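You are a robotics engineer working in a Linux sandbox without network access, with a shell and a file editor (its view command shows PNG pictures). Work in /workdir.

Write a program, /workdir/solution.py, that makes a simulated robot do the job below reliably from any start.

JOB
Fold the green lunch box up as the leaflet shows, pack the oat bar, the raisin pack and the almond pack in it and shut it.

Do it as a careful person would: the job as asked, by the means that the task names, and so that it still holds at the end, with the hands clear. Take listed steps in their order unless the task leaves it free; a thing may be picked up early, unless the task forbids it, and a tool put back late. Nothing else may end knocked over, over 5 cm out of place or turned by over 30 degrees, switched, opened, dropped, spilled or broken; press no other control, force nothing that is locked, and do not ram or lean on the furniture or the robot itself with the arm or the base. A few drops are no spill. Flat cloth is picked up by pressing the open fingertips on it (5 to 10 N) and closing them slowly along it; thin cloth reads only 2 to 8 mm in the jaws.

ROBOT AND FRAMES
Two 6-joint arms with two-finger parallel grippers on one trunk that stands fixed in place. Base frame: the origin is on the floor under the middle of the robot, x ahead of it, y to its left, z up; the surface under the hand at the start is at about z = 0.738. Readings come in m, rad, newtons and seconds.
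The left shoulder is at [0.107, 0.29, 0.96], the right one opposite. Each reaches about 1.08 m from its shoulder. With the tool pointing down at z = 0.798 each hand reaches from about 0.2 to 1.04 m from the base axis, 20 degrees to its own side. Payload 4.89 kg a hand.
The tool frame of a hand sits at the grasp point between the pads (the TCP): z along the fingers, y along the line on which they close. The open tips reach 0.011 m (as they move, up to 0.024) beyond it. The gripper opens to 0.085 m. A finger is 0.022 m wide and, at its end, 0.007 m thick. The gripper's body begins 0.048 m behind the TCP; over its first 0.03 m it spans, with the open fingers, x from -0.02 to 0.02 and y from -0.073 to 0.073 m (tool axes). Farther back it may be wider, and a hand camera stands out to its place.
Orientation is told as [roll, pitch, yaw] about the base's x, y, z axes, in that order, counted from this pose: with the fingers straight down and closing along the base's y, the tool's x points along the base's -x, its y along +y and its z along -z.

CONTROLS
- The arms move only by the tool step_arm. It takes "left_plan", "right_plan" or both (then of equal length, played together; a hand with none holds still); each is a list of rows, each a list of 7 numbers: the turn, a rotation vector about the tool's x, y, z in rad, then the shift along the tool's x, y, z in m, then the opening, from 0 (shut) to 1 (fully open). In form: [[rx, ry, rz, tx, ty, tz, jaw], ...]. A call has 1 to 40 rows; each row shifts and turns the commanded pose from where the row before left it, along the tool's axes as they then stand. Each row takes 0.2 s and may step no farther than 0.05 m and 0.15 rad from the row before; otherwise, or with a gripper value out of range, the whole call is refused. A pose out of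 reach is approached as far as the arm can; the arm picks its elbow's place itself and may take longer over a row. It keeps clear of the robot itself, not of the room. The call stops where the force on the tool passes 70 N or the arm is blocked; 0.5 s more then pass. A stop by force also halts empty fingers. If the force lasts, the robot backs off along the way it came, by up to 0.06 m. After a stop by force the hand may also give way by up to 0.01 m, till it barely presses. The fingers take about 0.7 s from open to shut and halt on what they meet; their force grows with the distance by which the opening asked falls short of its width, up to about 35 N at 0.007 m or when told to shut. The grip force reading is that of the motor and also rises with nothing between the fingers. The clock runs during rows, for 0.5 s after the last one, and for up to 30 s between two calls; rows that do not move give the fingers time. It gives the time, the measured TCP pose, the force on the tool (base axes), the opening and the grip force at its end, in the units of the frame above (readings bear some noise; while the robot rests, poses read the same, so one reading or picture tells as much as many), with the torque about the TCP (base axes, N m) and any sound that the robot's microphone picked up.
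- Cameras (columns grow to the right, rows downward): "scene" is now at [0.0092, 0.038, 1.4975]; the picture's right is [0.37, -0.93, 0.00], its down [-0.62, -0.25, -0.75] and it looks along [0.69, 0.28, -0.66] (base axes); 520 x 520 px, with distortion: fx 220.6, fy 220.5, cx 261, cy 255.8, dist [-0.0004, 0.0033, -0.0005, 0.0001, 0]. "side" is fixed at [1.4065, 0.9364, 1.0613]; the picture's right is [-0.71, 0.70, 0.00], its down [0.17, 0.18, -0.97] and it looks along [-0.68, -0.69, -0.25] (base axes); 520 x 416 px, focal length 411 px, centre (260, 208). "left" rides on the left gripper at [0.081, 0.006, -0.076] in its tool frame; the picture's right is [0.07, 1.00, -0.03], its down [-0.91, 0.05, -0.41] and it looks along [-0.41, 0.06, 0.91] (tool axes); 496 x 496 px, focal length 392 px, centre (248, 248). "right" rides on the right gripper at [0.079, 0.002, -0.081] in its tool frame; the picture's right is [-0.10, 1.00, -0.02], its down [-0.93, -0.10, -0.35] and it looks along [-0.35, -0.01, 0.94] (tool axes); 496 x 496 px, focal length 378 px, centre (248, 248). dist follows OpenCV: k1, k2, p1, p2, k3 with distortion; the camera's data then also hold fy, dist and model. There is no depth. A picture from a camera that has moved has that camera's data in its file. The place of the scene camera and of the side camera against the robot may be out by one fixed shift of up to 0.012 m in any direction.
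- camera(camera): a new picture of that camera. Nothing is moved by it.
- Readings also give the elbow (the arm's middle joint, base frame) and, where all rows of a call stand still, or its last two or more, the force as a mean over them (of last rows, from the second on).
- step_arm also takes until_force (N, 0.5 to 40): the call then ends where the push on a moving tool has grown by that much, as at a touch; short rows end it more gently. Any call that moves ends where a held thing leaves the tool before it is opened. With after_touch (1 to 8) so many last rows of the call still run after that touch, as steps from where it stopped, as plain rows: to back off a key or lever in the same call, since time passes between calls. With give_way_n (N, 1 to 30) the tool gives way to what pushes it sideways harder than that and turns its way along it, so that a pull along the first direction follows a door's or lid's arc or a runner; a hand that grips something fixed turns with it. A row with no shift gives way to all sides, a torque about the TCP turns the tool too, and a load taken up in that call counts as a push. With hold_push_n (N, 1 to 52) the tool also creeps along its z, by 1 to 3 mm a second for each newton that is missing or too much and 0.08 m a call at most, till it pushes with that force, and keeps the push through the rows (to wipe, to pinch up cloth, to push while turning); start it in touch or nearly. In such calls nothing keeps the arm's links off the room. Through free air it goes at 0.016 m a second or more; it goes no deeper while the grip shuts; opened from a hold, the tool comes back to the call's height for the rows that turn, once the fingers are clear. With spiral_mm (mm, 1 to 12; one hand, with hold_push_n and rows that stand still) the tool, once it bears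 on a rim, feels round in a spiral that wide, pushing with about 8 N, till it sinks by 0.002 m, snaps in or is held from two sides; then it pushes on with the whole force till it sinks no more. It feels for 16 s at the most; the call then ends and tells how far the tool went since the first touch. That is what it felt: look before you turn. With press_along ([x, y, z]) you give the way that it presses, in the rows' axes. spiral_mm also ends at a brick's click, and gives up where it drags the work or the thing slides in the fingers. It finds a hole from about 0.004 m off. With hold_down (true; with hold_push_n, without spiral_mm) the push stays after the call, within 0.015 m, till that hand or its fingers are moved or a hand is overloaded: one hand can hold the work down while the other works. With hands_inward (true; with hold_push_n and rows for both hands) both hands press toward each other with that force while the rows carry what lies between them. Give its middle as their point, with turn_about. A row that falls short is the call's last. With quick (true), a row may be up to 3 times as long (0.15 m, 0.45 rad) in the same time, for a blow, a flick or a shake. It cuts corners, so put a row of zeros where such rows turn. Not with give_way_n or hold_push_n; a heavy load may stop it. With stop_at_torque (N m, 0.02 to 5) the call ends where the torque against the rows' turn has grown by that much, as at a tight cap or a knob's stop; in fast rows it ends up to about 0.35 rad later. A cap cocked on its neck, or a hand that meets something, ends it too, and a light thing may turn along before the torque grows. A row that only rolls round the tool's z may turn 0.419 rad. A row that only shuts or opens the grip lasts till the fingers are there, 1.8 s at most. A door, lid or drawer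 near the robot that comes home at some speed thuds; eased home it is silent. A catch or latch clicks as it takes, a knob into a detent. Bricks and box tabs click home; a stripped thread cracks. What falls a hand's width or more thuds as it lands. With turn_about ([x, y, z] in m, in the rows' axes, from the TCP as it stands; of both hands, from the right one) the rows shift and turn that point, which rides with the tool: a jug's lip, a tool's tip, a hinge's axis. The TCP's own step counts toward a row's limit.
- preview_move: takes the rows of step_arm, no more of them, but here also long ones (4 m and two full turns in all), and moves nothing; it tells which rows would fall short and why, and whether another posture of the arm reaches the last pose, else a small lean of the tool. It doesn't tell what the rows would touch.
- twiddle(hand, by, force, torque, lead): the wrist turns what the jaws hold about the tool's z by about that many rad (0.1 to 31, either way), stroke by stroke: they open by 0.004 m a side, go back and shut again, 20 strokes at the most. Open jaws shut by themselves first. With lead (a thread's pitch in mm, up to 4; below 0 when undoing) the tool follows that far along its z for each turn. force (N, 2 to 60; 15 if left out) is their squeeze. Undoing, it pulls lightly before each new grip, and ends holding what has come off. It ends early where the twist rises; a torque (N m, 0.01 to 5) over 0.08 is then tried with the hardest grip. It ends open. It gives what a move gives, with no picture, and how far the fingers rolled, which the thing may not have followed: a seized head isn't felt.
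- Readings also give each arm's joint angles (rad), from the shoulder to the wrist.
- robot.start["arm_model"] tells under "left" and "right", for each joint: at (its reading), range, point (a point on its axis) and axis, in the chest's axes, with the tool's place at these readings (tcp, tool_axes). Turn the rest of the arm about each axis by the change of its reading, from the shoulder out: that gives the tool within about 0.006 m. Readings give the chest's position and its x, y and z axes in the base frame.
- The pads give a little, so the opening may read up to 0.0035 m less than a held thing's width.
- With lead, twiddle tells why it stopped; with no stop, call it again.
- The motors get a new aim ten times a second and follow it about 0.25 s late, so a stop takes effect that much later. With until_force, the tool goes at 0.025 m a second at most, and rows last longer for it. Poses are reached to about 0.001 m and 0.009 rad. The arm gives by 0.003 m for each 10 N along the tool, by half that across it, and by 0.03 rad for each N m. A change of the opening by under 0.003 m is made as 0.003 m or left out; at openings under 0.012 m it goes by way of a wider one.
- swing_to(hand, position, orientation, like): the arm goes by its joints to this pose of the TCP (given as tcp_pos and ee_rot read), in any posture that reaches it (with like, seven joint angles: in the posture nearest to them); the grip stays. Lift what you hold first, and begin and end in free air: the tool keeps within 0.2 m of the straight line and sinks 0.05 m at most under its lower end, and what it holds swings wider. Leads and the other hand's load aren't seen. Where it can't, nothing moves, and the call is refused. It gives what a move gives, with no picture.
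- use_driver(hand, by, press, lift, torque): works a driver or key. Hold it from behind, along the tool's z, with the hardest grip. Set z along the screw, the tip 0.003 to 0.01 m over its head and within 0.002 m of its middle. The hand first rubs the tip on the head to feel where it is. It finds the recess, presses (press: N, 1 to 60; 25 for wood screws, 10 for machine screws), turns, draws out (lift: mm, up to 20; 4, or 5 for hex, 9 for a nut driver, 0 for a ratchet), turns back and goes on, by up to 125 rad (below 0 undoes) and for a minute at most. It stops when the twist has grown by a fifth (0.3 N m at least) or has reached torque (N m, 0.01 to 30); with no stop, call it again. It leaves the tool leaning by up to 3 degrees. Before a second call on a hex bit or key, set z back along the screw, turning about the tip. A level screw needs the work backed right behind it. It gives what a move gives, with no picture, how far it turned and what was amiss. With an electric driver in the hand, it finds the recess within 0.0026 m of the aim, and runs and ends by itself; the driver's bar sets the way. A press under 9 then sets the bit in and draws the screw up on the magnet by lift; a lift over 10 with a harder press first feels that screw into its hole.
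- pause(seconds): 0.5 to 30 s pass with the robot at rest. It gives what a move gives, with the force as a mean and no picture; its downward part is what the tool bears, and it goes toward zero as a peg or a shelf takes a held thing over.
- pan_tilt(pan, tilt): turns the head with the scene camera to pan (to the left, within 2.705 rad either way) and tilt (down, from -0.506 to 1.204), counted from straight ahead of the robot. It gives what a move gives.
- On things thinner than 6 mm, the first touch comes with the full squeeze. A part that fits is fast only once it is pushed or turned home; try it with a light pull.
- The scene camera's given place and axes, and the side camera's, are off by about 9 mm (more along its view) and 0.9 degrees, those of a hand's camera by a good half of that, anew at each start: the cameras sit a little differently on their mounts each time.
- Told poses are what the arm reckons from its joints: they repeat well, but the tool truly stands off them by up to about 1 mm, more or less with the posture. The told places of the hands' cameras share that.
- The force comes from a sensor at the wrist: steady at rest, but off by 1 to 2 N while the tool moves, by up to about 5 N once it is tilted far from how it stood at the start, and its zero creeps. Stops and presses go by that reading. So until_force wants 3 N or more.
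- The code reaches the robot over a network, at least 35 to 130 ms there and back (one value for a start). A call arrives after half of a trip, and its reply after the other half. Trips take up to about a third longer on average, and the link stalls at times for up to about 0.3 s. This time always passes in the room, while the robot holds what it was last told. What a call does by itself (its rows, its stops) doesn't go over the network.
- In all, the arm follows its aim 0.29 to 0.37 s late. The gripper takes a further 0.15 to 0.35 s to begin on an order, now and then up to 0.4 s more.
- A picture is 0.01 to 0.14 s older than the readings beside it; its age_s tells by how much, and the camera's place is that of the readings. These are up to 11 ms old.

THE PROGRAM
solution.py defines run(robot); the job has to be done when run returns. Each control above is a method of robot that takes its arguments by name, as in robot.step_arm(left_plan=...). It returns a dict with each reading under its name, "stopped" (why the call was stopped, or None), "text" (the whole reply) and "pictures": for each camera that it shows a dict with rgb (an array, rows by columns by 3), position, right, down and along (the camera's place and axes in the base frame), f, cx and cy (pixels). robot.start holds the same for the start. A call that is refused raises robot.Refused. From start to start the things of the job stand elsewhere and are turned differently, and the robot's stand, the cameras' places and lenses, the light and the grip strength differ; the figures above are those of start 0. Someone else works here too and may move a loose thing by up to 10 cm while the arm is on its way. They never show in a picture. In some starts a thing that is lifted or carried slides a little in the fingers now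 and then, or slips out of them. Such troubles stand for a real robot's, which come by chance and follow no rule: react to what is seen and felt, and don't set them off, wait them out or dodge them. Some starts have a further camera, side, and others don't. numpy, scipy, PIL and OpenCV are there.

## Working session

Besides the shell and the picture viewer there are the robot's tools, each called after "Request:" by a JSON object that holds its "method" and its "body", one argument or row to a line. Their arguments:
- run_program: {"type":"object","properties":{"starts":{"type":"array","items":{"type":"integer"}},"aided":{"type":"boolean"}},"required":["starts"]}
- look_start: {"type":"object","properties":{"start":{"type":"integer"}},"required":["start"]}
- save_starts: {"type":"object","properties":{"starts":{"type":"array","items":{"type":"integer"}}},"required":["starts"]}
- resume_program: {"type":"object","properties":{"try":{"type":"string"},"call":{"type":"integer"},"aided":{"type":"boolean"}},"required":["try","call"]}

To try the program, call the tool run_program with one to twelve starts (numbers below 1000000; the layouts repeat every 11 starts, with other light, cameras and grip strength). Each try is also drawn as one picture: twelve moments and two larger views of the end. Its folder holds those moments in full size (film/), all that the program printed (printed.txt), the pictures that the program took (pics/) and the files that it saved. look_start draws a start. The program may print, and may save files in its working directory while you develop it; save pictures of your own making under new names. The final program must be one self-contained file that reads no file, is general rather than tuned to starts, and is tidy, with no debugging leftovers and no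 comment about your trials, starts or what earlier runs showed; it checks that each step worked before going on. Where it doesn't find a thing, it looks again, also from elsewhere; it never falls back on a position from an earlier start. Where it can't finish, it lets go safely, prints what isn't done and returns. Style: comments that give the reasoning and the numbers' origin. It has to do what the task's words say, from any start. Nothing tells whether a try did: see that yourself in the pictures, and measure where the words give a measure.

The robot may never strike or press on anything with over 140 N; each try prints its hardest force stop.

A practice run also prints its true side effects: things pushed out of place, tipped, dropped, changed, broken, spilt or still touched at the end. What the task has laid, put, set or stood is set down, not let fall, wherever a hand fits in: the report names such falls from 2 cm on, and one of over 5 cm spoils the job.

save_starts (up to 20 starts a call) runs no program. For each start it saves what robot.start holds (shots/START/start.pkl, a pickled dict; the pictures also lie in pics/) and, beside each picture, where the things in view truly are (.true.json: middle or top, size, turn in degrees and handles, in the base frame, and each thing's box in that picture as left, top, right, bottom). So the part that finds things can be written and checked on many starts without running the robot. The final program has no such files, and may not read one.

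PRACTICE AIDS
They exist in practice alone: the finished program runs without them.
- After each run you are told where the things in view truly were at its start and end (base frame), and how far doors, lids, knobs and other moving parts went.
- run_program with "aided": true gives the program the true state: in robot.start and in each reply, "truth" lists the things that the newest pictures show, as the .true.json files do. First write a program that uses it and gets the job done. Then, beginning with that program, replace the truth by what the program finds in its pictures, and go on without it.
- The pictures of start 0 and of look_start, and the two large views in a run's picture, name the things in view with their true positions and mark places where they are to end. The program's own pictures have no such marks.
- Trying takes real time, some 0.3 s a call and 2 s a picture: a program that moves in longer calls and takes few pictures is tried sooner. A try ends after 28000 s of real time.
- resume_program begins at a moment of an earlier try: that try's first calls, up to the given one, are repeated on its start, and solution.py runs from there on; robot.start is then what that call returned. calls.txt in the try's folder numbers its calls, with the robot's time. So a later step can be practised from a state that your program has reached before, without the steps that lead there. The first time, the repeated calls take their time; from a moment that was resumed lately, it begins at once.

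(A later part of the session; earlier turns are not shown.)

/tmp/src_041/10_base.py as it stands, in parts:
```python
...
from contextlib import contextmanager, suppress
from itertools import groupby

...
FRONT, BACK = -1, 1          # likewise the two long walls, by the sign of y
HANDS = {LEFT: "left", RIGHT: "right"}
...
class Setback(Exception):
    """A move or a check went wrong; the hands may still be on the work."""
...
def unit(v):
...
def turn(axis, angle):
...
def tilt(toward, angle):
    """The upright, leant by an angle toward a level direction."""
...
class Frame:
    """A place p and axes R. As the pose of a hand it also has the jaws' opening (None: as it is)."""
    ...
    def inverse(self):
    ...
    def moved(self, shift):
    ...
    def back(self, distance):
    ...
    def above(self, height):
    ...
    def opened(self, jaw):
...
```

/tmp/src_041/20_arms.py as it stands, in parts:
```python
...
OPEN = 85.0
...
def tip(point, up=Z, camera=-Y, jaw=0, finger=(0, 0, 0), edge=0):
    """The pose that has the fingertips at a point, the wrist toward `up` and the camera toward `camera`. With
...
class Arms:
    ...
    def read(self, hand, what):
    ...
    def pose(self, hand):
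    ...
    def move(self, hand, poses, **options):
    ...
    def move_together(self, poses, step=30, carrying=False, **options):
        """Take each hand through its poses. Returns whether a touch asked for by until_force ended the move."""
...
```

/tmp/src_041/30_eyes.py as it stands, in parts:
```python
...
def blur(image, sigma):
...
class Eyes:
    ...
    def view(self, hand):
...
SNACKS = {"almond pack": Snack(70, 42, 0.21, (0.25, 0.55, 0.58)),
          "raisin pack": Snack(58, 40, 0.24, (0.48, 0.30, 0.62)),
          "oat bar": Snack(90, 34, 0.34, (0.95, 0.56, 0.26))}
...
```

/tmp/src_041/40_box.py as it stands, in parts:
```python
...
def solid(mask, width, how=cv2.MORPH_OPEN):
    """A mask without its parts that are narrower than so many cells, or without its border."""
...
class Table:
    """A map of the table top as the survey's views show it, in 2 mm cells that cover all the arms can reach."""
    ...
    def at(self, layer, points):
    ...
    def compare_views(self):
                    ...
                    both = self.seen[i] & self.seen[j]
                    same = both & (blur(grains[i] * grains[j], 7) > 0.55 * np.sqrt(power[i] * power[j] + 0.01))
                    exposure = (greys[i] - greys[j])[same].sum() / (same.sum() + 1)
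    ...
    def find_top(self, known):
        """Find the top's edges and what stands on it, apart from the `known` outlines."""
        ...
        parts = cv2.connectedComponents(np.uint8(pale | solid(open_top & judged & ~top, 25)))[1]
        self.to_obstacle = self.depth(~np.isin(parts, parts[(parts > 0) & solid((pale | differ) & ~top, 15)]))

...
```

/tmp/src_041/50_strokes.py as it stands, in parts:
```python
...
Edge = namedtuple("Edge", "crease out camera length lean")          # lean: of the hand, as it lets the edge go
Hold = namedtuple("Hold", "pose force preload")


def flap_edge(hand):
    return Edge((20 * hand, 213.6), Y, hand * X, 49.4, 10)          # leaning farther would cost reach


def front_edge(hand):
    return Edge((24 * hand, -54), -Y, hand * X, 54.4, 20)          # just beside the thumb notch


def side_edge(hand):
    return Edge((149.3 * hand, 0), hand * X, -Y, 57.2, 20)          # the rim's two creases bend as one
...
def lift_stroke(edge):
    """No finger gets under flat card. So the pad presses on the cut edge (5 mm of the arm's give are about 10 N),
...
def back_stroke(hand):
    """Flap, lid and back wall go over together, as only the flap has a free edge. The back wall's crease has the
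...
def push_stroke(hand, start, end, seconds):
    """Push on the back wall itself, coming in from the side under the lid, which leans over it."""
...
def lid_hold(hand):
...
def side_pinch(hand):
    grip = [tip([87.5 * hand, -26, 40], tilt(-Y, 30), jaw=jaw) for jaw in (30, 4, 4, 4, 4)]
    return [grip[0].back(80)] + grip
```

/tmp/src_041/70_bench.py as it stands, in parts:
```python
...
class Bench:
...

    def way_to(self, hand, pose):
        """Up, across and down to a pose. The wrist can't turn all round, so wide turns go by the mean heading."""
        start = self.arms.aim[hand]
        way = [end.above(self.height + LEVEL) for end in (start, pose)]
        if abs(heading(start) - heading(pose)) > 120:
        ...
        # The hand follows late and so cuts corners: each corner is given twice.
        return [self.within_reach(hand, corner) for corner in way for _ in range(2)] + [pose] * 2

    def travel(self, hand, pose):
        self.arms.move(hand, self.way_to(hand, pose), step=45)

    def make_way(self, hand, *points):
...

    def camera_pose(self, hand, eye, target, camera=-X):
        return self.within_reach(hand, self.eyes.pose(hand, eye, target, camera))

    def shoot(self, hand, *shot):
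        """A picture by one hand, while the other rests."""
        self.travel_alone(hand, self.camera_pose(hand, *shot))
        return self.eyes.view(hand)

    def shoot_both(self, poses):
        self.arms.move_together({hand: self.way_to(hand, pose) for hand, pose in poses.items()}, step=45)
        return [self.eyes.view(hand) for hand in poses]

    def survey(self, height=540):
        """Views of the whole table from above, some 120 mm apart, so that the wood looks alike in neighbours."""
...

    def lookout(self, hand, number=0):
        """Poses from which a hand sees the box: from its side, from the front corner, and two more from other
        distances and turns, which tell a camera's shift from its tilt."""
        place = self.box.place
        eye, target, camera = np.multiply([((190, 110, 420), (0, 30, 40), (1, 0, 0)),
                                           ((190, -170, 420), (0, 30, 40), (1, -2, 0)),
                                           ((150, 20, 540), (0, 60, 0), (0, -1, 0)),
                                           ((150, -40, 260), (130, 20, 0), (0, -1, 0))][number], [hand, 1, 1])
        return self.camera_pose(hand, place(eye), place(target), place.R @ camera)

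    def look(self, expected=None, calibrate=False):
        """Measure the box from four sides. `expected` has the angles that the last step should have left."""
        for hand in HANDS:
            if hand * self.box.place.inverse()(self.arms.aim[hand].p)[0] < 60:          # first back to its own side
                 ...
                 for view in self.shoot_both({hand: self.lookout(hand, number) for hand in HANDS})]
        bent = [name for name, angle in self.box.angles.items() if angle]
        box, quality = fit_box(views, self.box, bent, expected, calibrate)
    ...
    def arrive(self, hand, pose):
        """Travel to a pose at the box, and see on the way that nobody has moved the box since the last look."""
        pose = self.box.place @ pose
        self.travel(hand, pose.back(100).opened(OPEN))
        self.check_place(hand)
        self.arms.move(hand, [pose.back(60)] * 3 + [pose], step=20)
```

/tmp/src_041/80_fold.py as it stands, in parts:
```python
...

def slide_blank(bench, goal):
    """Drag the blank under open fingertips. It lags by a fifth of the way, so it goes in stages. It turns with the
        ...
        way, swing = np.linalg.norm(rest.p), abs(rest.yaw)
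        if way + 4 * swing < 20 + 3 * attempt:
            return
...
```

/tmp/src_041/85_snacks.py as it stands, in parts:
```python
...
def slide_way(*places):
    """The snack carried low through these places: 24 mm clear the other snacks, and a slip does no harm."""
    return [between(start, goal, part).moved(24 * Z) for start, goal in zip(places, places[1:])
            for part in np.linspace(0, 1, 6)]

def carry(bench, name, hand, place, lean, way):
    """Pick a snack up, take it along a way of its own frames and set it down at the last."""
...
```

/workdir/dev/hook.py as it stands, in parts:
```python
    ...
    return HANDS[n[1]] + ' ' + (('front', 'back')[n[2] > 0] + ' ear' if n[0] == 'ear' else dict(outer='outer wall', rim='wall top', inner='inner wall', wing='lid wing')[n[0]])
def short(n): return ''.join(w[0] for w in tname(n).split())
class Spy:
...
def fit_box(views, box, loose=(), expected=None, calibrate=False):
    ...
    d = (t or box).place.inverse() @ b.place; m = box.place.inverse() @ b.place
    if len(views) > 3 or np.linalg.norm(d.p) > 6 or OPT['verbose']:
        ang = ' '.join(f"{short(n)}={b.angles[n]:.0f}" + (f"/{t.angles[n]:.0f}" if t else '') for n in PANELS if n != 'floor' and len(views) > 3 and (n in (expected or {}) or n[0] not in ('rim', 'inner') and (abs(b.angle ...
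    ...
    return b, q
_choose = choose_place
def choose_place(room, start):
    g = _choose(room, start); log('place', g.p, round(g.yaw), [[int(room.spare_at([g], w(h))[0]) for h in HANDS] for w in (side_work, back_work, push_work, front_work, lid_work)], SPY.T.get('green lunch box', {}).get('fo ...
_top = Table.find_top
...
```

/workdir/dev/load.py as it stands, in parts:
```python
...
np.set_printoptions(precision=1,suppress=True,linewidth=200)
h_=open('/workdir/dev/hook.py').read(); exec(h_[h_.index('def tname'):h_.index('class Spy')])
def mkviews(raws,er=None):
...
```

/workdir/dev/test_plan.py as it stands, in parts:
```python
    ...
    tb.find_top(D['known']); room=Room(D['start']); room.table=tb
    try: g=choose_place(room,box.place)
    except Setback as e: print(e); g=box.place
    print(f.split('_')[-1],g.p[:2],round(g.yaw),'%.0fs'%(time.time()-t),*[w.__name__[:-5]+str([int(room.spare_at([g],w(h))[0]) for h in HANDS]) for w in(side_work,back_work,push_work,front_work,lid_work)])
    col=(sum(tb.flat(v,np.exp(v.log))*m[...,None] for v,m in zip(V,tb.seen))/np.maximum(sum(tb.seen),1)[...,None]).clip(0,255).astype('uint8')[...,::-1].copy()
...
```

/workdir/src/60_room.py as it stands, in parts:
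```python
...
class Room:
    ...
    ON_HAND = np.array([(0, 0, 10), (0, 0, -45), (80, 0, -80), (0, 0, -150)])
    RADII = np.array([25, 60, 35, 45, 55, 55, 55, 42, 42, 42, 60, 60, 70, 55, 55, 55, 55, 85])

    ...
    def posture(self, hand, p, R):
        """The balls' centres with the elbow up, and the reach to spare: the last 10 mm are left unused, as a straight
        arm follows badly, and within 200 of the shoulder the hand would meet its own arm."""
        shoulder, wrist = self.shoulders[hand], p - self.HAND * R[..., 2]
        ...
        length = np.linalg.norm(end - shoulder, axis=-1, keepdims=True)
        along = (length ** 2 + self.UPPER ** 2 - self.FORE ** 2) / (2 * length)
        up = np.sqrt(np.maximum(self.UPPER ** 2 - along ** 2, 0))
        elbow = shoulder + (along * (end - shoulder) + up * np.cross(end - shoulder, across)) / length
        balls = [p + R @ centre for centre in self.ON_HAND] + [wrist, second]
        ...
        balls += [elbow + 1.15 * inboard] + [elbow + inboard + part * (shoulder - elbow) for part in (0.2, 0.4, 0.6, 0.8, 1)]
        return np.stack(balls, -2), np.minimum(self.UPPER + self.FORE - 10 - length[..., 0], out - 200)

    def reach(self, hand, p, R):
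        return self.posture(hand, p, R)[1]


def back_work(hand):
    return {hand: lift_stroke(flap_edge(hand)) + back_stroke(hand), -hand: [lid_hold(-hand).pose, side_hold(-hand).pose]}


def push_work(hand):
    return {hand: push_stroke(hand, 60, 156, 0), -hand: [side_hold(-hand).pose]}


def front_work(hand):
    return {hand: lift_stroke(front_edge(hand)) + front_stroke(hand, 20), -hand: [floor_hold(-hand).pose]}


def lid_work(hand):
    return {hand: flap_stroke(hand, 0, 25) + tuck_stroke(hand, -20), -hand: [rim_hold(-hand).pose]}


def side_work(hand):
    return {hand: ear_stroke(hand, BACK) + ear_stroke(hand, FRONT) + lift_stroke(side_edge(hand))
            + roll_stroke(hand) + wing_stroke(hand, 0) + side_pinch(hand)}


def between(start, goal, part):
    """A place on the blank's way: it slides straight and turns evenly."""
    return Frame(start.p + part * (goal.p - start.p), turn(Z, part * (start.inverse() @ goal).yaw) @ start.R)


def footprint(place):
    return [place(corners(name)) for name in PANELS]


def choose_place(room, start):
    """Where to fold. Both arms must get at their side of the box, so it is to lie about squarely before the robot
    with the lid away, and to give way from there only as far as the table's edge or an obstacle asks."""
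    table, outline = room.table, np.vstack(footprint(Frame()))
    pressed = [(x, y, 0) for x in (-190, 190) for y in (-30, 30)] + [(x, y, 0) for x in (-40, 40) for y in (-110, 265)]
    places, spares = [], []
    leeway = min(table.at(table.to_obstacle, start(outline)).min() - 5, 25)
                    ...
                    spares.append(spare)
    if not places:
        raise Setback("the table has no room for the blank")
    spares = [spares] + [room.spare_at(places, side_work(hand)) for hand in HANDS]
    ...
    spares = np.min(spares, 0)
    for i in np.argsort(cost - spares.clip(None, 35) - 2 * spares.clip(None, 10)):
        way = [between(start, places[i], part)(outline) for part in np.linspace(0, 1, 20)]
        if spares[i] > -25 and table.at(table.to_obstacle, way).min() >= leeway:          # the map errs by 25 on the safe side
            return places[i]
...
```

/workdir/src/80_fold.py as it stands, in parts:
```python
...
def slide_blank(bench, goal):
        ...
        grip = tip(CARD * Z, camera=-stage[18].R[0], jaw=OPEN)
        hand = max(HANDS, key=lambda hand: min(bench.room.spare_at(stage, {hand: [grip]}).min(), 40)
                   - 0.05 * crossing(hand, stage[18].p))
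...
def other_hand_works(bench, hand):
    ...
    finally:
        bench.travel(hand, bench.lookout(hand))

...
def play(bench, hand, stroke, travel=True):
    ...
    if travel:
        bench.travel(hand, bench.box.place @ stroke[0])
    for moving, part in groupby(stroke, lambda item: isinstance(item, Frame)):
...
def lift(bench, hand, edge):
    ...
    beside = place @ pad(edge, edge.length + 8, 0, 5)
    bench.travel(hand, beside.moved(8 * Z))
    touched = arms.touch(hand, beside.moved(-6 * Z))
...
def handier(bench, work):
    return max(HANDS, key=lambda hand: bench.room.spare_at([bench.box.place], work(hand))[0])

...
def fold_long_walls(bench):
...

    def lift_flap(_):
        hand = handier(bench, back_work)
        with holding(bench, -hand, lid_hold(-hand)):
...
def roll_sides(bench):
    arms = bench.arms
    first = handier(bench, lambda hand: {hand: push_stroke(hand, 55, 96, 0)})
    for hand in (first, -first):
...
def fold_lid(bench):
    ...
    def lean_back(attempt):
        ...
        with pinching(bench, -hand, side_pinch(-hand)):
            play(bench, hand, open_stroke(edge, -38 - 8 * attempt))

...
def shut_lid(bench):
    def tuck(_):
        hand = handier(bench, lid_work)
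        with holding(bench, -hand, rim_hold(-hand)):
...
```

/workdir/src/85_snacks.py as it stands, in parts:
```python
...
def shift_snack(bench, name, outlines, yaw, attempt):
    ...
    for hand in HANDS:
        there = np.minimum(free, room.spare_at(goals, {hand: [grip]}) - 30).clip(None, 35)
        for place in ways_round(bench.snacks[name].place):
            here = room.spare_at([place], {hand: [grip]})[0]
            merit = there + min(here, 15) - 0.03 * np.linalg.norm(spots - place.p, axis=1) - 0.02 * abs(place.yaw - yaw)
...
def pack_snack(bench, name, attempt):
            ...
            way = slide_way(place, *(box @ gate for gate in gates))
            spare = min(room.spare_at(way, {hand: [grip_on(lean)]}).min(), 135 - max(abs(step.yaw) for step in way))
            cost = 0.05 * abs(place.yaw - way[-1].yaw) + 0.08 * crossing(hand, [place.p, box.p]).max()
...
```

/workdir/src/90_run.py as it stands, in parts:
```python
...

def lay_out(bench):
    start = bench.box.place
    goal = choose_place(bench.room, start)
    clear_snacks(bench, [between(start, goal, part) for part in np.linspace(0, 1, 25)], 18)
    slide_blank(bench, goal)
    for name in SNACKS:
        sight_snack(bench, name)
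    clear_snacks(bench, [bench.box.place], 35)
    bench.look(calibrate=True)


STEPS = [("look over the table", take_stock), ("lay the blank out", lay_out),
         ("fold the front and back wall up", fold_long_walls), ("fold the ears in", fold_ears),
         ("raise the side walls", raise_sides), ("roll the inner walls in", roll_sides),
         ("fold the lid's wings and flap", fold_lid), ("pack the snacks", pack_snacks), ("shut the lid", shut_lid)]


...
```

```bash
cd /workdir && python3 - <<'EOF'
exec(open('/workdir/dev/ed.py').read())
sub('src/60_room.py',('60, 60, 70, 55, 55, 55, 55, 85])','60, 60, 85, 60, 55, 55, 55, 90])'),
('''arm follows badly, and within 200 of the shoulder the hand would meet its own arm."""''','''arm follows badly, and within 165 of the shoulder's axis the wrist would meet its own arm."""'''),
('''        return np.stack(balls, -2), np.minimum(self.UPPER + self.FORE - 10 - length[..., 0], out - 200)''',
'''        near = np.linalg.norm((end - shoulder)[..., :2], axis=-1) - 165
        return np.stack(balls, -2), np.minimum(self.UPPER + self.FORE - 10 - length[..., 0], near)'''))
cut('src/60_room.py','    def reach(self, hand, p, R):','def between(','''    def reach(self, hand, p, R):
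        return self.posture(hand, p, R)[1]

    def spare(self, hand, p, R, other=None):
        """A thing on the table counts as 350 high; the arms' base plate, by preview_move, ends at x = 160 and z = 812.
        `other` has the balls of the other arm. Hand against hand is left out: the strokes are shaped for that."""
        balls, spare = self.posture(hand, p, R)
        beside = np.minimum(self.table.at(self.table.to_obstacle, balls), self.table.at(self.to_box, balls))
        to_things = np.hypot(beside, (balls[..., 2] - self.table.plane.p[2] - 350).clip(0))
        to_plate = np.hypot((balls[..., 0] - 160).clip(0), (balls[..., 2] - 812).clip(0))
        spare = np.minimum(spare, np.min(np.minimum(to_things, to_plate) - self.RADII, -1))
        for own, foreign in [] if other is None else [(balls, other), (other, balls)]:
            gaps = np.linalg.norm(own[..., :8, None, :] - foreign[..., None, 5:, :], axis=-1)
            spare = np.minimum(spare, np.min(gaps - self.RADII[:8, None] - self.RADII[5:], (-2, -1)))
        return spare

    def spare_at(self, places, hand, stroke, other=None):
        """The least spare room of a stroke at a thing, for each of these places of it; `other` is the other hand's pose."""
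        turns, spots = np.array([place.R for place in places]), np.array([place.p for place in places])
        balls = other and self.posture(-hand, spots + turns @ other.p, turns @ other.R)[0]
        return np.min([self.spare(hand, spots + turns @ pose.p, turns @ pose.R, balls) for pose in distinct(stroke)], 0)

    def spare_for(self, places, hand, work):
        """The same for a whole piece of work: the other hand comes down to its hold, then this one to its stroke."""
        stroke, hold = work(hand)
        ways = [[pose.above(height) for pose in ends for height in (0, 170, OVER_BOX)]
                for ends in ((hold, hold.back(100)), (stroke[0], stroke[-1]))]
        return np.minimum(self.spare_at(places, -hand, ways[0], lookout(hand)),
                          self.spare_at(places, hand, stroke + ways[1], hold))


# The pieces of work: a hand's stroke, and the pose in which the other hand holds the box meanwhile.

def flap_work(hand):
    return lift_stroke(flap_edge(hand)), lid_hold(-hand).pose


def back_work(hand):
    return back_stroke(hand), side_hold(-hand).pose


def push_work(hand):
    return push_stroke(hand, 60, 156, 0), side_hold(-hand).pose


def front_work(hand):
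    return lift_stroke(front_edge(hand)) + front_stroke(hand, 20), floor_hold(-hand).pose


def ear_work(hand):
    return ear_stroke(hand, FRONT) + ear_stroke(hand, BACK), front_pinch(-hand)[-1]


def side_work(hand):
    return lift_stroke(side_edge(hand)) + side_stroke(hand), middle_hold(-hand).pose


def roll_work(hand):
    return roll_stroke(hand), front_pinch(-hand)[-1]


def wing_work(hand):
    return wing_stroke(hand, 0), side_pinch(-hand)[-1]


def lid_work(hand):
    return flap_stroke(hand, 0, 25) + open_stroke(on_flap(0, 60, 49.4), -50), side_pinch(-hand)[-1]


def tuck_work(hand):
    return tuck_stroke(hand, -20), rim_hold(-hand).pose


''')
cut('src/60_room.py','    if not places:\n','    for i in np.argsort','''    for work in (ear_work, side_work, roll_work, wing_work, flap_work, back_work, push_work, front_work, lid_work, tuck_work):
        # The first four fall to both hands, the others to either. The map and the balls err by some 25 on the safe side.
        which = np.min if work in (ear_work, side_work, roll_work, wing_work) else np.max
        if places:
            spares = np.minimum(spares, which([room.spare_for(places, hand, work) for hand in HANDS], 0))
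            places, spares = list(compress(places, spares > -25)), spares[spares > -25]
    cost = [0.04 * np.hypot(place.p[0] - 545, place.p[1]) + 0.3 * abs(place.yaw + 90) - min(spare, 35) - 2 * min(spare, 10)
            for place, spare in zip(places, spares)]
''')
sub('src/60_room.py',('np.argsort(cost - spares.clip(None, 35) - 2 * spares.clip(None, 10))','np.argsort(cost)'),
('''        if spares[i] > -25 and table.at(table.to_obstacle, way).min() >= leeway:          # the map errs by 25 on the safe side''','''        if table.at(table.to_obstacle, way).min() >= leeway:'''))
sub('src/10_base.py',('import groupby','import compress, groupby'))
sub('src/50_strokes.py',('''Hold = namedtuple("Hold", "pose force preload")
''','''Hold = namedtuple("Hold", "pose force preload")
OVER_BOX = 270          # at this height a hand passes over the upright lid and flap


def lookout(hand, number=0):
    """Poses from which a hand sees the box: from its side, from the front corner, and two more from other
    distances and turns, which tell a camera's shift from its tilt."""
    return tip(*np.multiply([((104, 92, 337), (0.07, 0.2, 1), (1, 0, 0)),
                             ((133, -90, 350), (0.3, -0.1, 1), (1, -2, 0)),
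                             ((120, 68, 433), (0.28, 0.34, 1), (0, -1, 0)),
                             ((142, 25, 158), (0.08, 0.16, 1), (0, -1, 0))][number], [hand, 1, 1]), OPEN)
'''),('return [grip[0].back(80)] + grip','return [grip[0].back(40)] + grip'))
sub('src/70_bench.py',('def way_to(self, hand, pose):','def travel(self, hand, pose, level=LEVEL):'),
('self.height + LEVEL) for end','self.height + level) for end'),
('''        return [self.within_reach(hand, corner) for corner in way for _ in range(2)] + [pose] * 2

    def travel(self, hand, pose):
        self.arms.move(hand, self.way_to(hand, pose), step=45)
''','''        self.arms.move(hand, [self.within_reach(hand, corner) for corner in way for _ in range(2)] + [pose] * 2, step=45)

    def hop(self, hand, pose):
        """Travel from one pose at the box to another, given in the box frame."""
        self.travel(hand, self.box.place @ pose, OVER_BOX)
'''),
('''    def shoot_both(self, poses):
        self.arms.move_together({hand: self.way_to(hand, pose) for hand, pose in poses.items()}, step=45)
        return [self.eyes.view(hand) for hand in poses]

''',''),
('''    def camera_pose(self, hand, eye, target, camera=-X):
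        return self.within_reach(hand, self.eyes.pose(hand, eye, target, camera))

    def shoot(self, hand, *shot):''','''    def shoot(self, hand, eye, target, camera=-X):'''),
('self.camera_pose(hand, *shot)','self.within_reach(hand, self.eyes.pose(hand, eye, target, camera))'))
cut('src/70_bench.py','    def lookout(self','        bent = [','''    def lookout(self, hand, number=0):
        return self.within_reach(hand, self.box.place @ lookout(hand, number))

    def look(self, expected=None, calibrate=False):
        """Measure the box from four sides. `expected` has the angles that the last step should have left."""
        arms, views = self.arms, []
        for hand in sorted(HANDS, key=lambda hand: hand * self.box.place.inverse()(arms.aim[hand].p)[0]):
            if np.linalg.norm(arms.aim[hand].p - self.lookout(hand).p) > 20:          # the one farther across goes first
                self.travel(hand, self.lookout(hand))
        for number in (3, 2, 1, 0) if calibrate else (1, 0):
            arms.move_together({hand: [self.lookout(hand, number)] * 2 for hand in HANDS}, step=45)
            views += [self.eyes.view(hand) for hand in HANDS]
''')
sub('src/70_bench.py',('''        pose = self.box.place @ pose
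        self.travel(hand, pose.back(100).opened(OPEN))
        self.check_place(hand)
        self.arms.move(hand, [pose.back(60)] * 3 + [pose], step=20)''','''        self.hop(hand, pose.back(80).opened(OPEN))
        self.check_place(hand)
        self.arms.move(hand, [self.box.place @ pose.back(distance) for distance in (50, 50, 50, 0)], step=20)'''))
sub('src/80_fold.py',('bench.room.spare_at(stage, {hand: [grip]})','bench.room.spare_at(stage, hand, [grip])'),
('bench.travel(hand, bench.lookout(hand))','bench.travel(hand, bench.lookout(hand), OVER_BOX)'),
('bench.travel(hand, bench.box.place @ stroke[0])','bench.hop(hand, stroke[0])'),
('bench.travel(hand, beside.moved(8 * Z))','bench.travel(hand, beside.moved(8 * Z), OVER_BOX)'),
('bench.room.spare_at([bench.box.place], work(hand))[0]','bench.room.spare_for([bench.box.place], hand, work)[0]'),
('''    def lift_flap(_):
        hand = handier(bench, back_work)''','''    def lift_flap(_):
        hand = handier(bench, flap_work)'''),
('handier(bench, lambda hand: {hand: push_stroke(hand, 55, 96, 0)})','handier(bench, lambda hand: (push_stroke(hand, 55, 96, 0), front_pinch(-hand)[-1]))'),
('''    def tuck(_):
        hand = handier(bench, lid_work)''','''    def tuck(_):
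        hand = handier(bench, tuck_work)'''),
('-38 - 8 * attempt','-48 - 6 * attempt'))
sub('src/85_snacks.py',('room.spare_at(goals, {hand: [grip]})','room.spare_at(goals, hand, [grip])'),('room.spare_at([place], {hand: [grip]})','room.spare_at([place], hand, [grip])'),('room.spare_at(way, {hand: [grip_on(lean)]})','room.spare_at(way, hand, [grip_on(lean)])'))
sub('src/40_box.py',('''                    same = both & (blur(grains[i] * grains[j], 7) >''','''                    # What is left of the camera's errors shifts the views against each other by a cell or two.
                    product = max((grains[i] * np.roll(grains[j], np.subtract(shift, 2), (0, 1)) for shift in np.ndindex(5, 5)),
                                  key=np.sum)
                    same = both & (blur(product, 7) >'''),
('solid((pale | differ) & ~top, 15)','solid((pale | differ) & ~top & (to_known > 30), 15)'))
sub('dev/hook.py',('''[[int(room.spare_at([g], w(h))[0]) for h in HANDS] for w in (side_work, back_work, push_work, front_work, lid_work)], SPY.T.get('green lunch box', {}).get('foot_top_z')); return g''','''margins(room, g), SPY.T.get('green lunch box', {}).get('foot_top_z')); return g'''),
('def short(n):','''def margins(room, g): return ' '.join(w.__name__[:-5] + ':%d,%d' % tuple(room.spare_for([g], h, w)[0] for h in HANDS) for w in (ear_work, side_work, roll_work, wing_work, flap_work, back_work, push_work, front_work, lid_work, tuck_work)) + ' look:' + ','.join('%d' % min(room.spare_at([g], h, [lookout(h, n)], lookout(-h, n))[0] for h in HANDS) for n in range(4))
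def short(n):'''))
sub('dev/test_plan.py',("*[w.__name__[:-5]+str([int(room.spare_at([g],w(h))[0]) for h in HANDS]) for w in(side_work,back_work,push_work,front_work,lid_work)]","margins(room,g)"))
EOF
python3 dev/test_plan.py runs/041_* runs/038_start1 runs/039_start8
```

```text
start0 [545. -30.] -100 7s ear:57,43 side:57,57 roll:57,57 wing:57,57 flap:-41,33 back:-38,36 push:-4,57 front:57,57 lid:57,57 tuck:57,57 look:57,57,30,57
start2 [ 545. -210.] -70 5s ear:57,37 side:57,57 roll:29,49 wing:38,34 flap:-55,35 back:-55,51 push:-41,29 front:12,57 lid:38,24 tuck:40,57 look:57,57,51,57
the arms have no room round the blank anywhere
start3 [ 763.7 -330.6] -3 3s ear:-226,-210 side:-53,-158 roll:-152,-136 wing:-89,-265 flap:-55,-25 back:-245,-104 push:-245,-134 front:-245,-75 lid:-189,-265 tuck:-210,-87 look:-30,-140,-137,-19
start8 [530. 105.] -110 4s ear:23,53 side:58,58 roll:58,51 wing:58,30 flap:21,-55 back:24,-55 push:27,-55 front:58,34 lid:39,58 tuck:58,57 look:58,58,49,58
start1 [530.   0.] -80 8s ear:58,45 side:58,58 roll:58,58 wing:58,58 flap:34,-14 back:37,-11 push:58,1 front:58,58 lid:58,58 tuck:58,58 look:58,58,50,58
start8 [530. 105.] -110 4s ear:23,53 side:58,58 roll:58,51 wing:58,29 flap:21,-55 back:24,-55 push:27,-55 front:58,34 lid:39,58 tuck:58,57 look:58,58,49,58
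```

View /tmp/o.png

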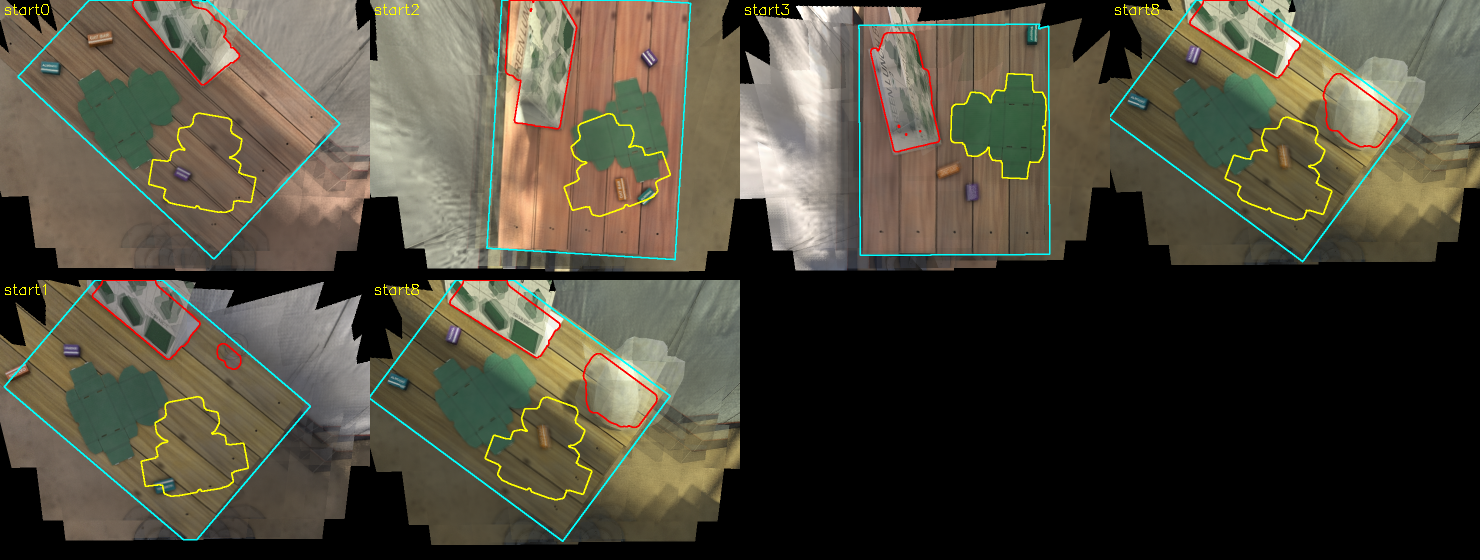

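```bash
cd /workdir; python3 - <<'EOF'
import sys; sys.path.insert(0,'dev')
from lay import truth
for s in (3,14,25,2,8,1,4):
    d,th=truth(s); print(s,[(n,t['centre'],t['size'],t.get('yaw')) for n,t in th.items() if 'size' in t and not n.startswith('green') and not n.endswith(('pack','bar'))])
EOF
cat > dev/why.py <<'EOF'
exec(open('/workdir/dev/load.py').read())
D=pickle.load(open(sys.argv[1]+'/survey.pkl','rb')); V=mkviews(D['views']); tb=Table(V,D['height']); tb.find_top(D['known']); room=Room(D['start']); room.table=tb; r=room.RADII
def why(P,h,w):
    stroke,hold=w(h); ways=[[p.above(z) for p in e for z in(0,170,OVER_BOX)] for e in((hold,hold.back(100)),(stroke[0],stroke[-1]))]; o={}
    for hh,ps,other in((-h,ways[0],lookout(h)),(h,distinct(stroke+ways[1]),hold)):
        q=P@other; O=room.posture(-hh,q.p,q.R)[0]
        for p in ps:
            q=P@p; B,re=room.posture(hh,q.p,q.R); G=np.linalg.norm(B[:,None]-O,axis=-1)-r[:,None]-r; G[:5,:5]=99
            for k,v in(('reach',np.array([re])),('obs',np.hypot(tb.at(tb.to_obstacle,B),(B[:,2]-P.p[2]-350).clip(0))-r),('plate',np.hypot((B[:,0]-160).clip(0),(B[:,2]-812).clip(0))-r),('arm',G.min(1))):
                o[k]=min(o.get(k,(99,)),(int(v.min()),HANDS[hh][0],int(v.argmin()),int(B[v.argmin(),2]-P.p[2])))
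    return ' '.join('%s%d(%s%d z%d)'%(k,*v) for k,v in o.items() if v[0]<15)
for a in sys.argv[2:]:
    x,y,yaw=map(float,a.split(',')); P=Frame([x,y,D['height']],turn(Z,yaw)); print('==',a,'edge',tb.at(tb.to_edge,P([(190,30,0),(190,-30,0)])))
    for w in (ear_work, side_work, roll_work, wing_work, flap_work, back_work, push_work, front_work, lid_work, tuck_work):
        t=[why(P,h,w) for h in HANDS]
        if all(t) or any(t) and w in(ear_work,side_work,roll_work,wing_work): print('  ',w.__name__[:-5],' | '.join(t))
EOF
python3 dev/why.py runs/041_start3 500,-270,-55 510,-230,-70 500,-200,-90 480,-120,-110
```

```text
3 [('leaflet', [0.868, 0.122, 0.868], [0.42, 0.193, 0.265], 13.0)]
14 [('leaflet', [0.868, 0.122, 0.868], [0.42, 0.193, 0.265], 13.0)]
25 [('leaflet', [0.868, 0.122, 0.868], [0.42, 0.193, 0.265], 13.0)]
2 [('leaflet', [0.969, 0.084, 0.866], [0.42, 0.193, 0.265], -9.0)]
8 [('bagged loaf', [0.736, -0.21, 0.894], [0.171, 0.156, 0.327], -115.0)]
1 []
4 []
== 500,-270,-55 edge [50. 16.]
   ear arm-45(l4 z470) | 
   roll arm-10(l4 z297) | arm8(r5 z279)
   wing  | arm-10(l5 z488)
   lid arm6(l2 z265) | arm-10(l5 z488)
== 510,-230,-70 edge [60. 40.]
   ear  | reach3(r0 z94)
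   wing reach-4(r0 z138) | 
== 500,-200,-90 edge [70. 70.]
   ear obs-55(l4 z240) | reach-110(r0 z94)
   wing reach-21(r0 z138) obs-55(l4 z319) | 
== 480,-120,-110 edge [152. 138.]
   ear obs-55(l4 z179) | reach-54(r0 z94)
   wing obs-55(l4 z289) | reach-6(r0 z166)
   flap reach-63(l0 z260) obs-52(l6 z271) | obs5(l6 z230)
```

```bash
cd /workdir && python3 - <<'EOF'
exec(open('/workdir/dev/ed.py').read())
sub('src/60_room.py',('near = np.linalg.norm((end - shoulder)[..., :2], axis=-1) - 165','near = np.linalg.norm((end - shoulder).clip([-np.inf, -np.inf, 0]), axis=-1) - 165'),
("within 165 of the shoulder's axis the wrist","within 165 of the shoulder or its column the wrist"),
('(hold, hold.back(100))','(hold, hold.back(50))'))
cut('src/60_room.py','def choose_place(room, start):',None,'''def along(route):
    return [between(start, goal, part) for start, goal in zip(route, route[1:]) for part in np.linspace(0, 1, 15)]


def rank_places(room):
    """Places to fold at, the best first, with their spare room. Both arms must get at their side of the box, so it is
    to lie about squarely before the robot with the lid away, and to give way only as far as the room asks."""
    table, outline = room.table, np.vstack(footprint(Frame()))
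    pressed = [(x, y, 0) for x in (-190, 190) for y in (-30, 30)] + [(x, y, 0) for x in (-40, 40) for y in (-110, 265)]
    places = [Frame([x, y, table.plane.p[2]], turn(Z, yaw))
              for x in range(420, 700, 12) for y in range(-348, 349, 12) for yaw in range(-135, -44, 5)]
    spares = np.array([min(table.at(table.to_edge, place(pressed)).min() - 15, table.at(table.to_obstacle, place(outline)).min())
                       for place in places]) - 15
    places, spares = list(compress(places, spares > 0)), spares[spares > 0]
    for which, works in ((np.min, (ear_work, side_work, roll_work, wing_work)),          # these fall to both hands,
                         (np.max, (flap_work, back_work, push_work, front_work, lid_work, tuck_work))):          # these to either
        for work in works:
            if places:
                spares = np.minimum(spares, which([room.spare_for(places, hand, work) for hand in HANDS], 0))
                fit = spares > -20          # the map and the balls err by about that much on the safe side
                places, spares = list(compress(places, fit)), spares[fit]
    cost = [0.04 * np.hypot(place.p[0] - 545, place.p[1]) + 0.3 * abs(place.yaw + 90) - min(spare, 35) - 2 * min(spare, 10)
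            for place, spare in zip(places, spares)]
    return [(places[i], spares[i]) for i in np.argsort(cost)]


def choose_route(room, start):
    """The blank's way to the best place that it can be slid to, straight or with a bend, and the spare room there."""
    table, outline = room.table, np.vstack(footprint(Frame()))
    for leeway in (min(table.at(table.to_obstacle, start(outline)).min() - 5, 25), 5):
        for goal, spare in rank_places(room)[:100]:
            for bend in (0, 25, -25, 50, -50, 100, -100):
                via = between(start, goal, 0.5).moved(bend * unit(np.cross(Z, goal.p - start.p)))
                route = [start, via, goal] if bend else [start, goal]
                if (table.at(table.to_obstacle, [place(outline) for place in along(route)]).min() >= leeway
                        and table.at(table.to_edge, via.p) > 80):
                    return route, spare
    raise Setback("the arms have no room round the blank anywhere")


''')
sub('src/60_room.py',('        along = (length','        onward = (length'),('self.UPPER ** 2 - along ** 2','self.UPPER ** 2 - onward ** 2'),('(along * (end - shoulder)','(onward * (end - shoulder)'),('def along(route)','def passage(route)'),('in along(route)','in passage(route)'))
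sub('src/70_bench.py',('''        self.hop(hand, pose.back(80).opened(OPEN))
        self.check_place(hand)
        self.arms.move(hand, [self.box.place @ pose.back(distance) for distance in (50, 50, 50, 0)], step=20)''','''        self.hop(hand, pose.back(25).moved(60 * Z).opened(OPEN))
        self.check_place(hand)
        self.arms.move(hand, [self.box.place @ pose.back(25).moved(25 * Z)] * 4 + [self.box.place @ pose], step=20)'''))
sub('src/50_strokes.py',('return [grip[0].back(40)] + grip','return [grip[0].back(30)] + grip'))
sub('src/80_fold.py',('def slide_blank(bench, goal):','def slide_blank(bench, goal, tolerance):'),('< 20 + 3 * attempt','< tolerance + 2 * attempt'))
cut('src/90_run.py','def lay_out(bench):','STEPS =','''def lay_out(bench):
    """Clear the way and slide the blank along it. Where room is short, it is set more closely once the cameras have
    been calibrated on it."""
    route, spare = choose_route(bench.room, bench.box.place)
    clear_snacks(bench, passage(route), 18)
    for place in route[1:]:
        slide_blank(bench, place, 25)
    bench.look(calibrate=True)
    slide_blank(bench, route[-1], max(spare, 8))
    for name in SNACKS:
        sight_snack(bench, name)
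    clear_snacks(bench, [bench.box.place], 35)
    bench.look()


''')
cut('src/85_snacks.py','    return [between(start, goal, part).moved(24 * Z)','def carry','''    return [place.moved(24 * Z) for place in passage(places, 6)]


''')
sub('src/60_room.py',('def passage(route):','def passage(route, count=20):'),('np.linspace(0, 1, 15)]','np.linspace(0, 1, count)]'))
sub('dev/hook.py',('''_choose = choose_place
def choose_place(room, start):
    g = _choose(room, start); log('place', g.p,''','''_choose = choose_route
def choose_route(room, start):
    rt = _choose(room, start); g = rt[0][-1]; log('place', len(rt[0]), int(rt[1]), g.p,'''),("get('foot_top_z')); return g","get('foot_top_z')); return rt"),
('if len(views) > 3 or np.linalg.norm(d.p) > 6 or','if len(views) > 3 or t and np.linalg.norm(d.p) > (13 if len(views) > 1 else 5) or'))
sub('dev/test_plan.py',('g=choose_place(room,box.place)','rt,sp=choose_route(room,box.place); g=rt[-1]; print(len(rt),int(sp),end=" ")'))
EOF
python3 dev/test_plan.py runs/041_*
```

```text
2 36 start0 [540. -12.] -105 13s ear:57,57 side:57,57 roll:57,57 wing:57,57 flap:-37,45 back:-34,48 push:-8,57 front:57,57 lid:57,57 tuck:57,57 look:57,57,23,57
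3 32 start2 [ 540. -192.] -70 11s ear:57,37 side:57,57 roll:33,52 wing:57,56 flap:-55,38 back:-53,50 push:-43,32 front:16,57 lid:52,27 tuck:42,57 look:57,57,53,57
3 15 start3 [ 516. -216.] -70 5s ear:49,15 side:58,58 roll:28,47 wing:25,55 flap:-55,35 back:-55,58 push:-55,58 front:10,30 lid:38,24 tuck:38,58 look:58,58,58,58
2 24 start8 [528. 108.] -110 6s ear:26,55 side:58,58 roll:58,51 wing:58,32 flap:24,-55 back:27,-55 push:30,-55 front:58,34 lid:38,58 tuck:58,57 look:58,58,51,58
```

```bash
cd /workdir && cat > dev/sum.py <<'EOF'
#!/usr/bin/env python3
# terse logs of the last run call (or of the given dirs)
import sys,glob,re,os
ds=sorted(glob.glob('/workdir/runs/*'),key=lambda d:[int(x) for x in re.findall(r'\d+',os.path.basename(d))])
ds=sys.argv[1:] or [d for d in ds if os.path.basename(d)[:3]==os.path.basename(ds[-1])[:3]]
for d in ds:
    o=[]
    for l in open(d+'/log.txt'):
        l=l.strip(); m=re.match(r'(\d+) fit(\d) q(\S+) mv (\S+)(?: err (\S+))?(.*)',l)
        if m:
            big=lambda s,t:s and max(abs(int(x)) for x in s.split(','))>t
            a=[x for x in m[6].split() if not re.match(r'[lr][fb]e=0/|[lr][fb]e=(9[5-9]|10\d)/(89|90)',x)]
            a=[x.split('/')[0] if '/' in x and abs(eval(x.split('=')[1].replace('/','-(')+')'))<4 else x for x in a]
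            a+=['q'+m[3]]*(float(m[3])<.88)+['mv'+m[4]]*bool(big(m[4],4))+[f'err{m[2]}:{m[5]}']*bool(big(m[5],2))
            if a: o.append('['+' '.join(a).replace('=','')+']')
        elif 'click' in l: o.append('c'*l.count('click'))
        elif ' box ' in l and re.match(r'\d+ (alm|rai|oat)',l): w=l.split(); o.append(f'{w[0]}{w[1]}({w[3]};{w[5]})'+('tilt'+w[-1] if 'tilt' in l and w[-1]!='0' else ''))
        elif ' pick ' in l: w=l.split(); o.append(f'pick{w[2][0].upper()}{w[8]}')
        elif l.startswith('place'): o.append(' '.join(l[:l.index('ear')].split()))
        else: o.append('\n'+l[:170]+'\n')
    print('==',os.path.basename(d),' '.join(o).replace('\n \n','\n').strip())
EOF
chmod +x dev/sum.py; dev/mk.sh "truth=False"
```

```text
(no output)
```

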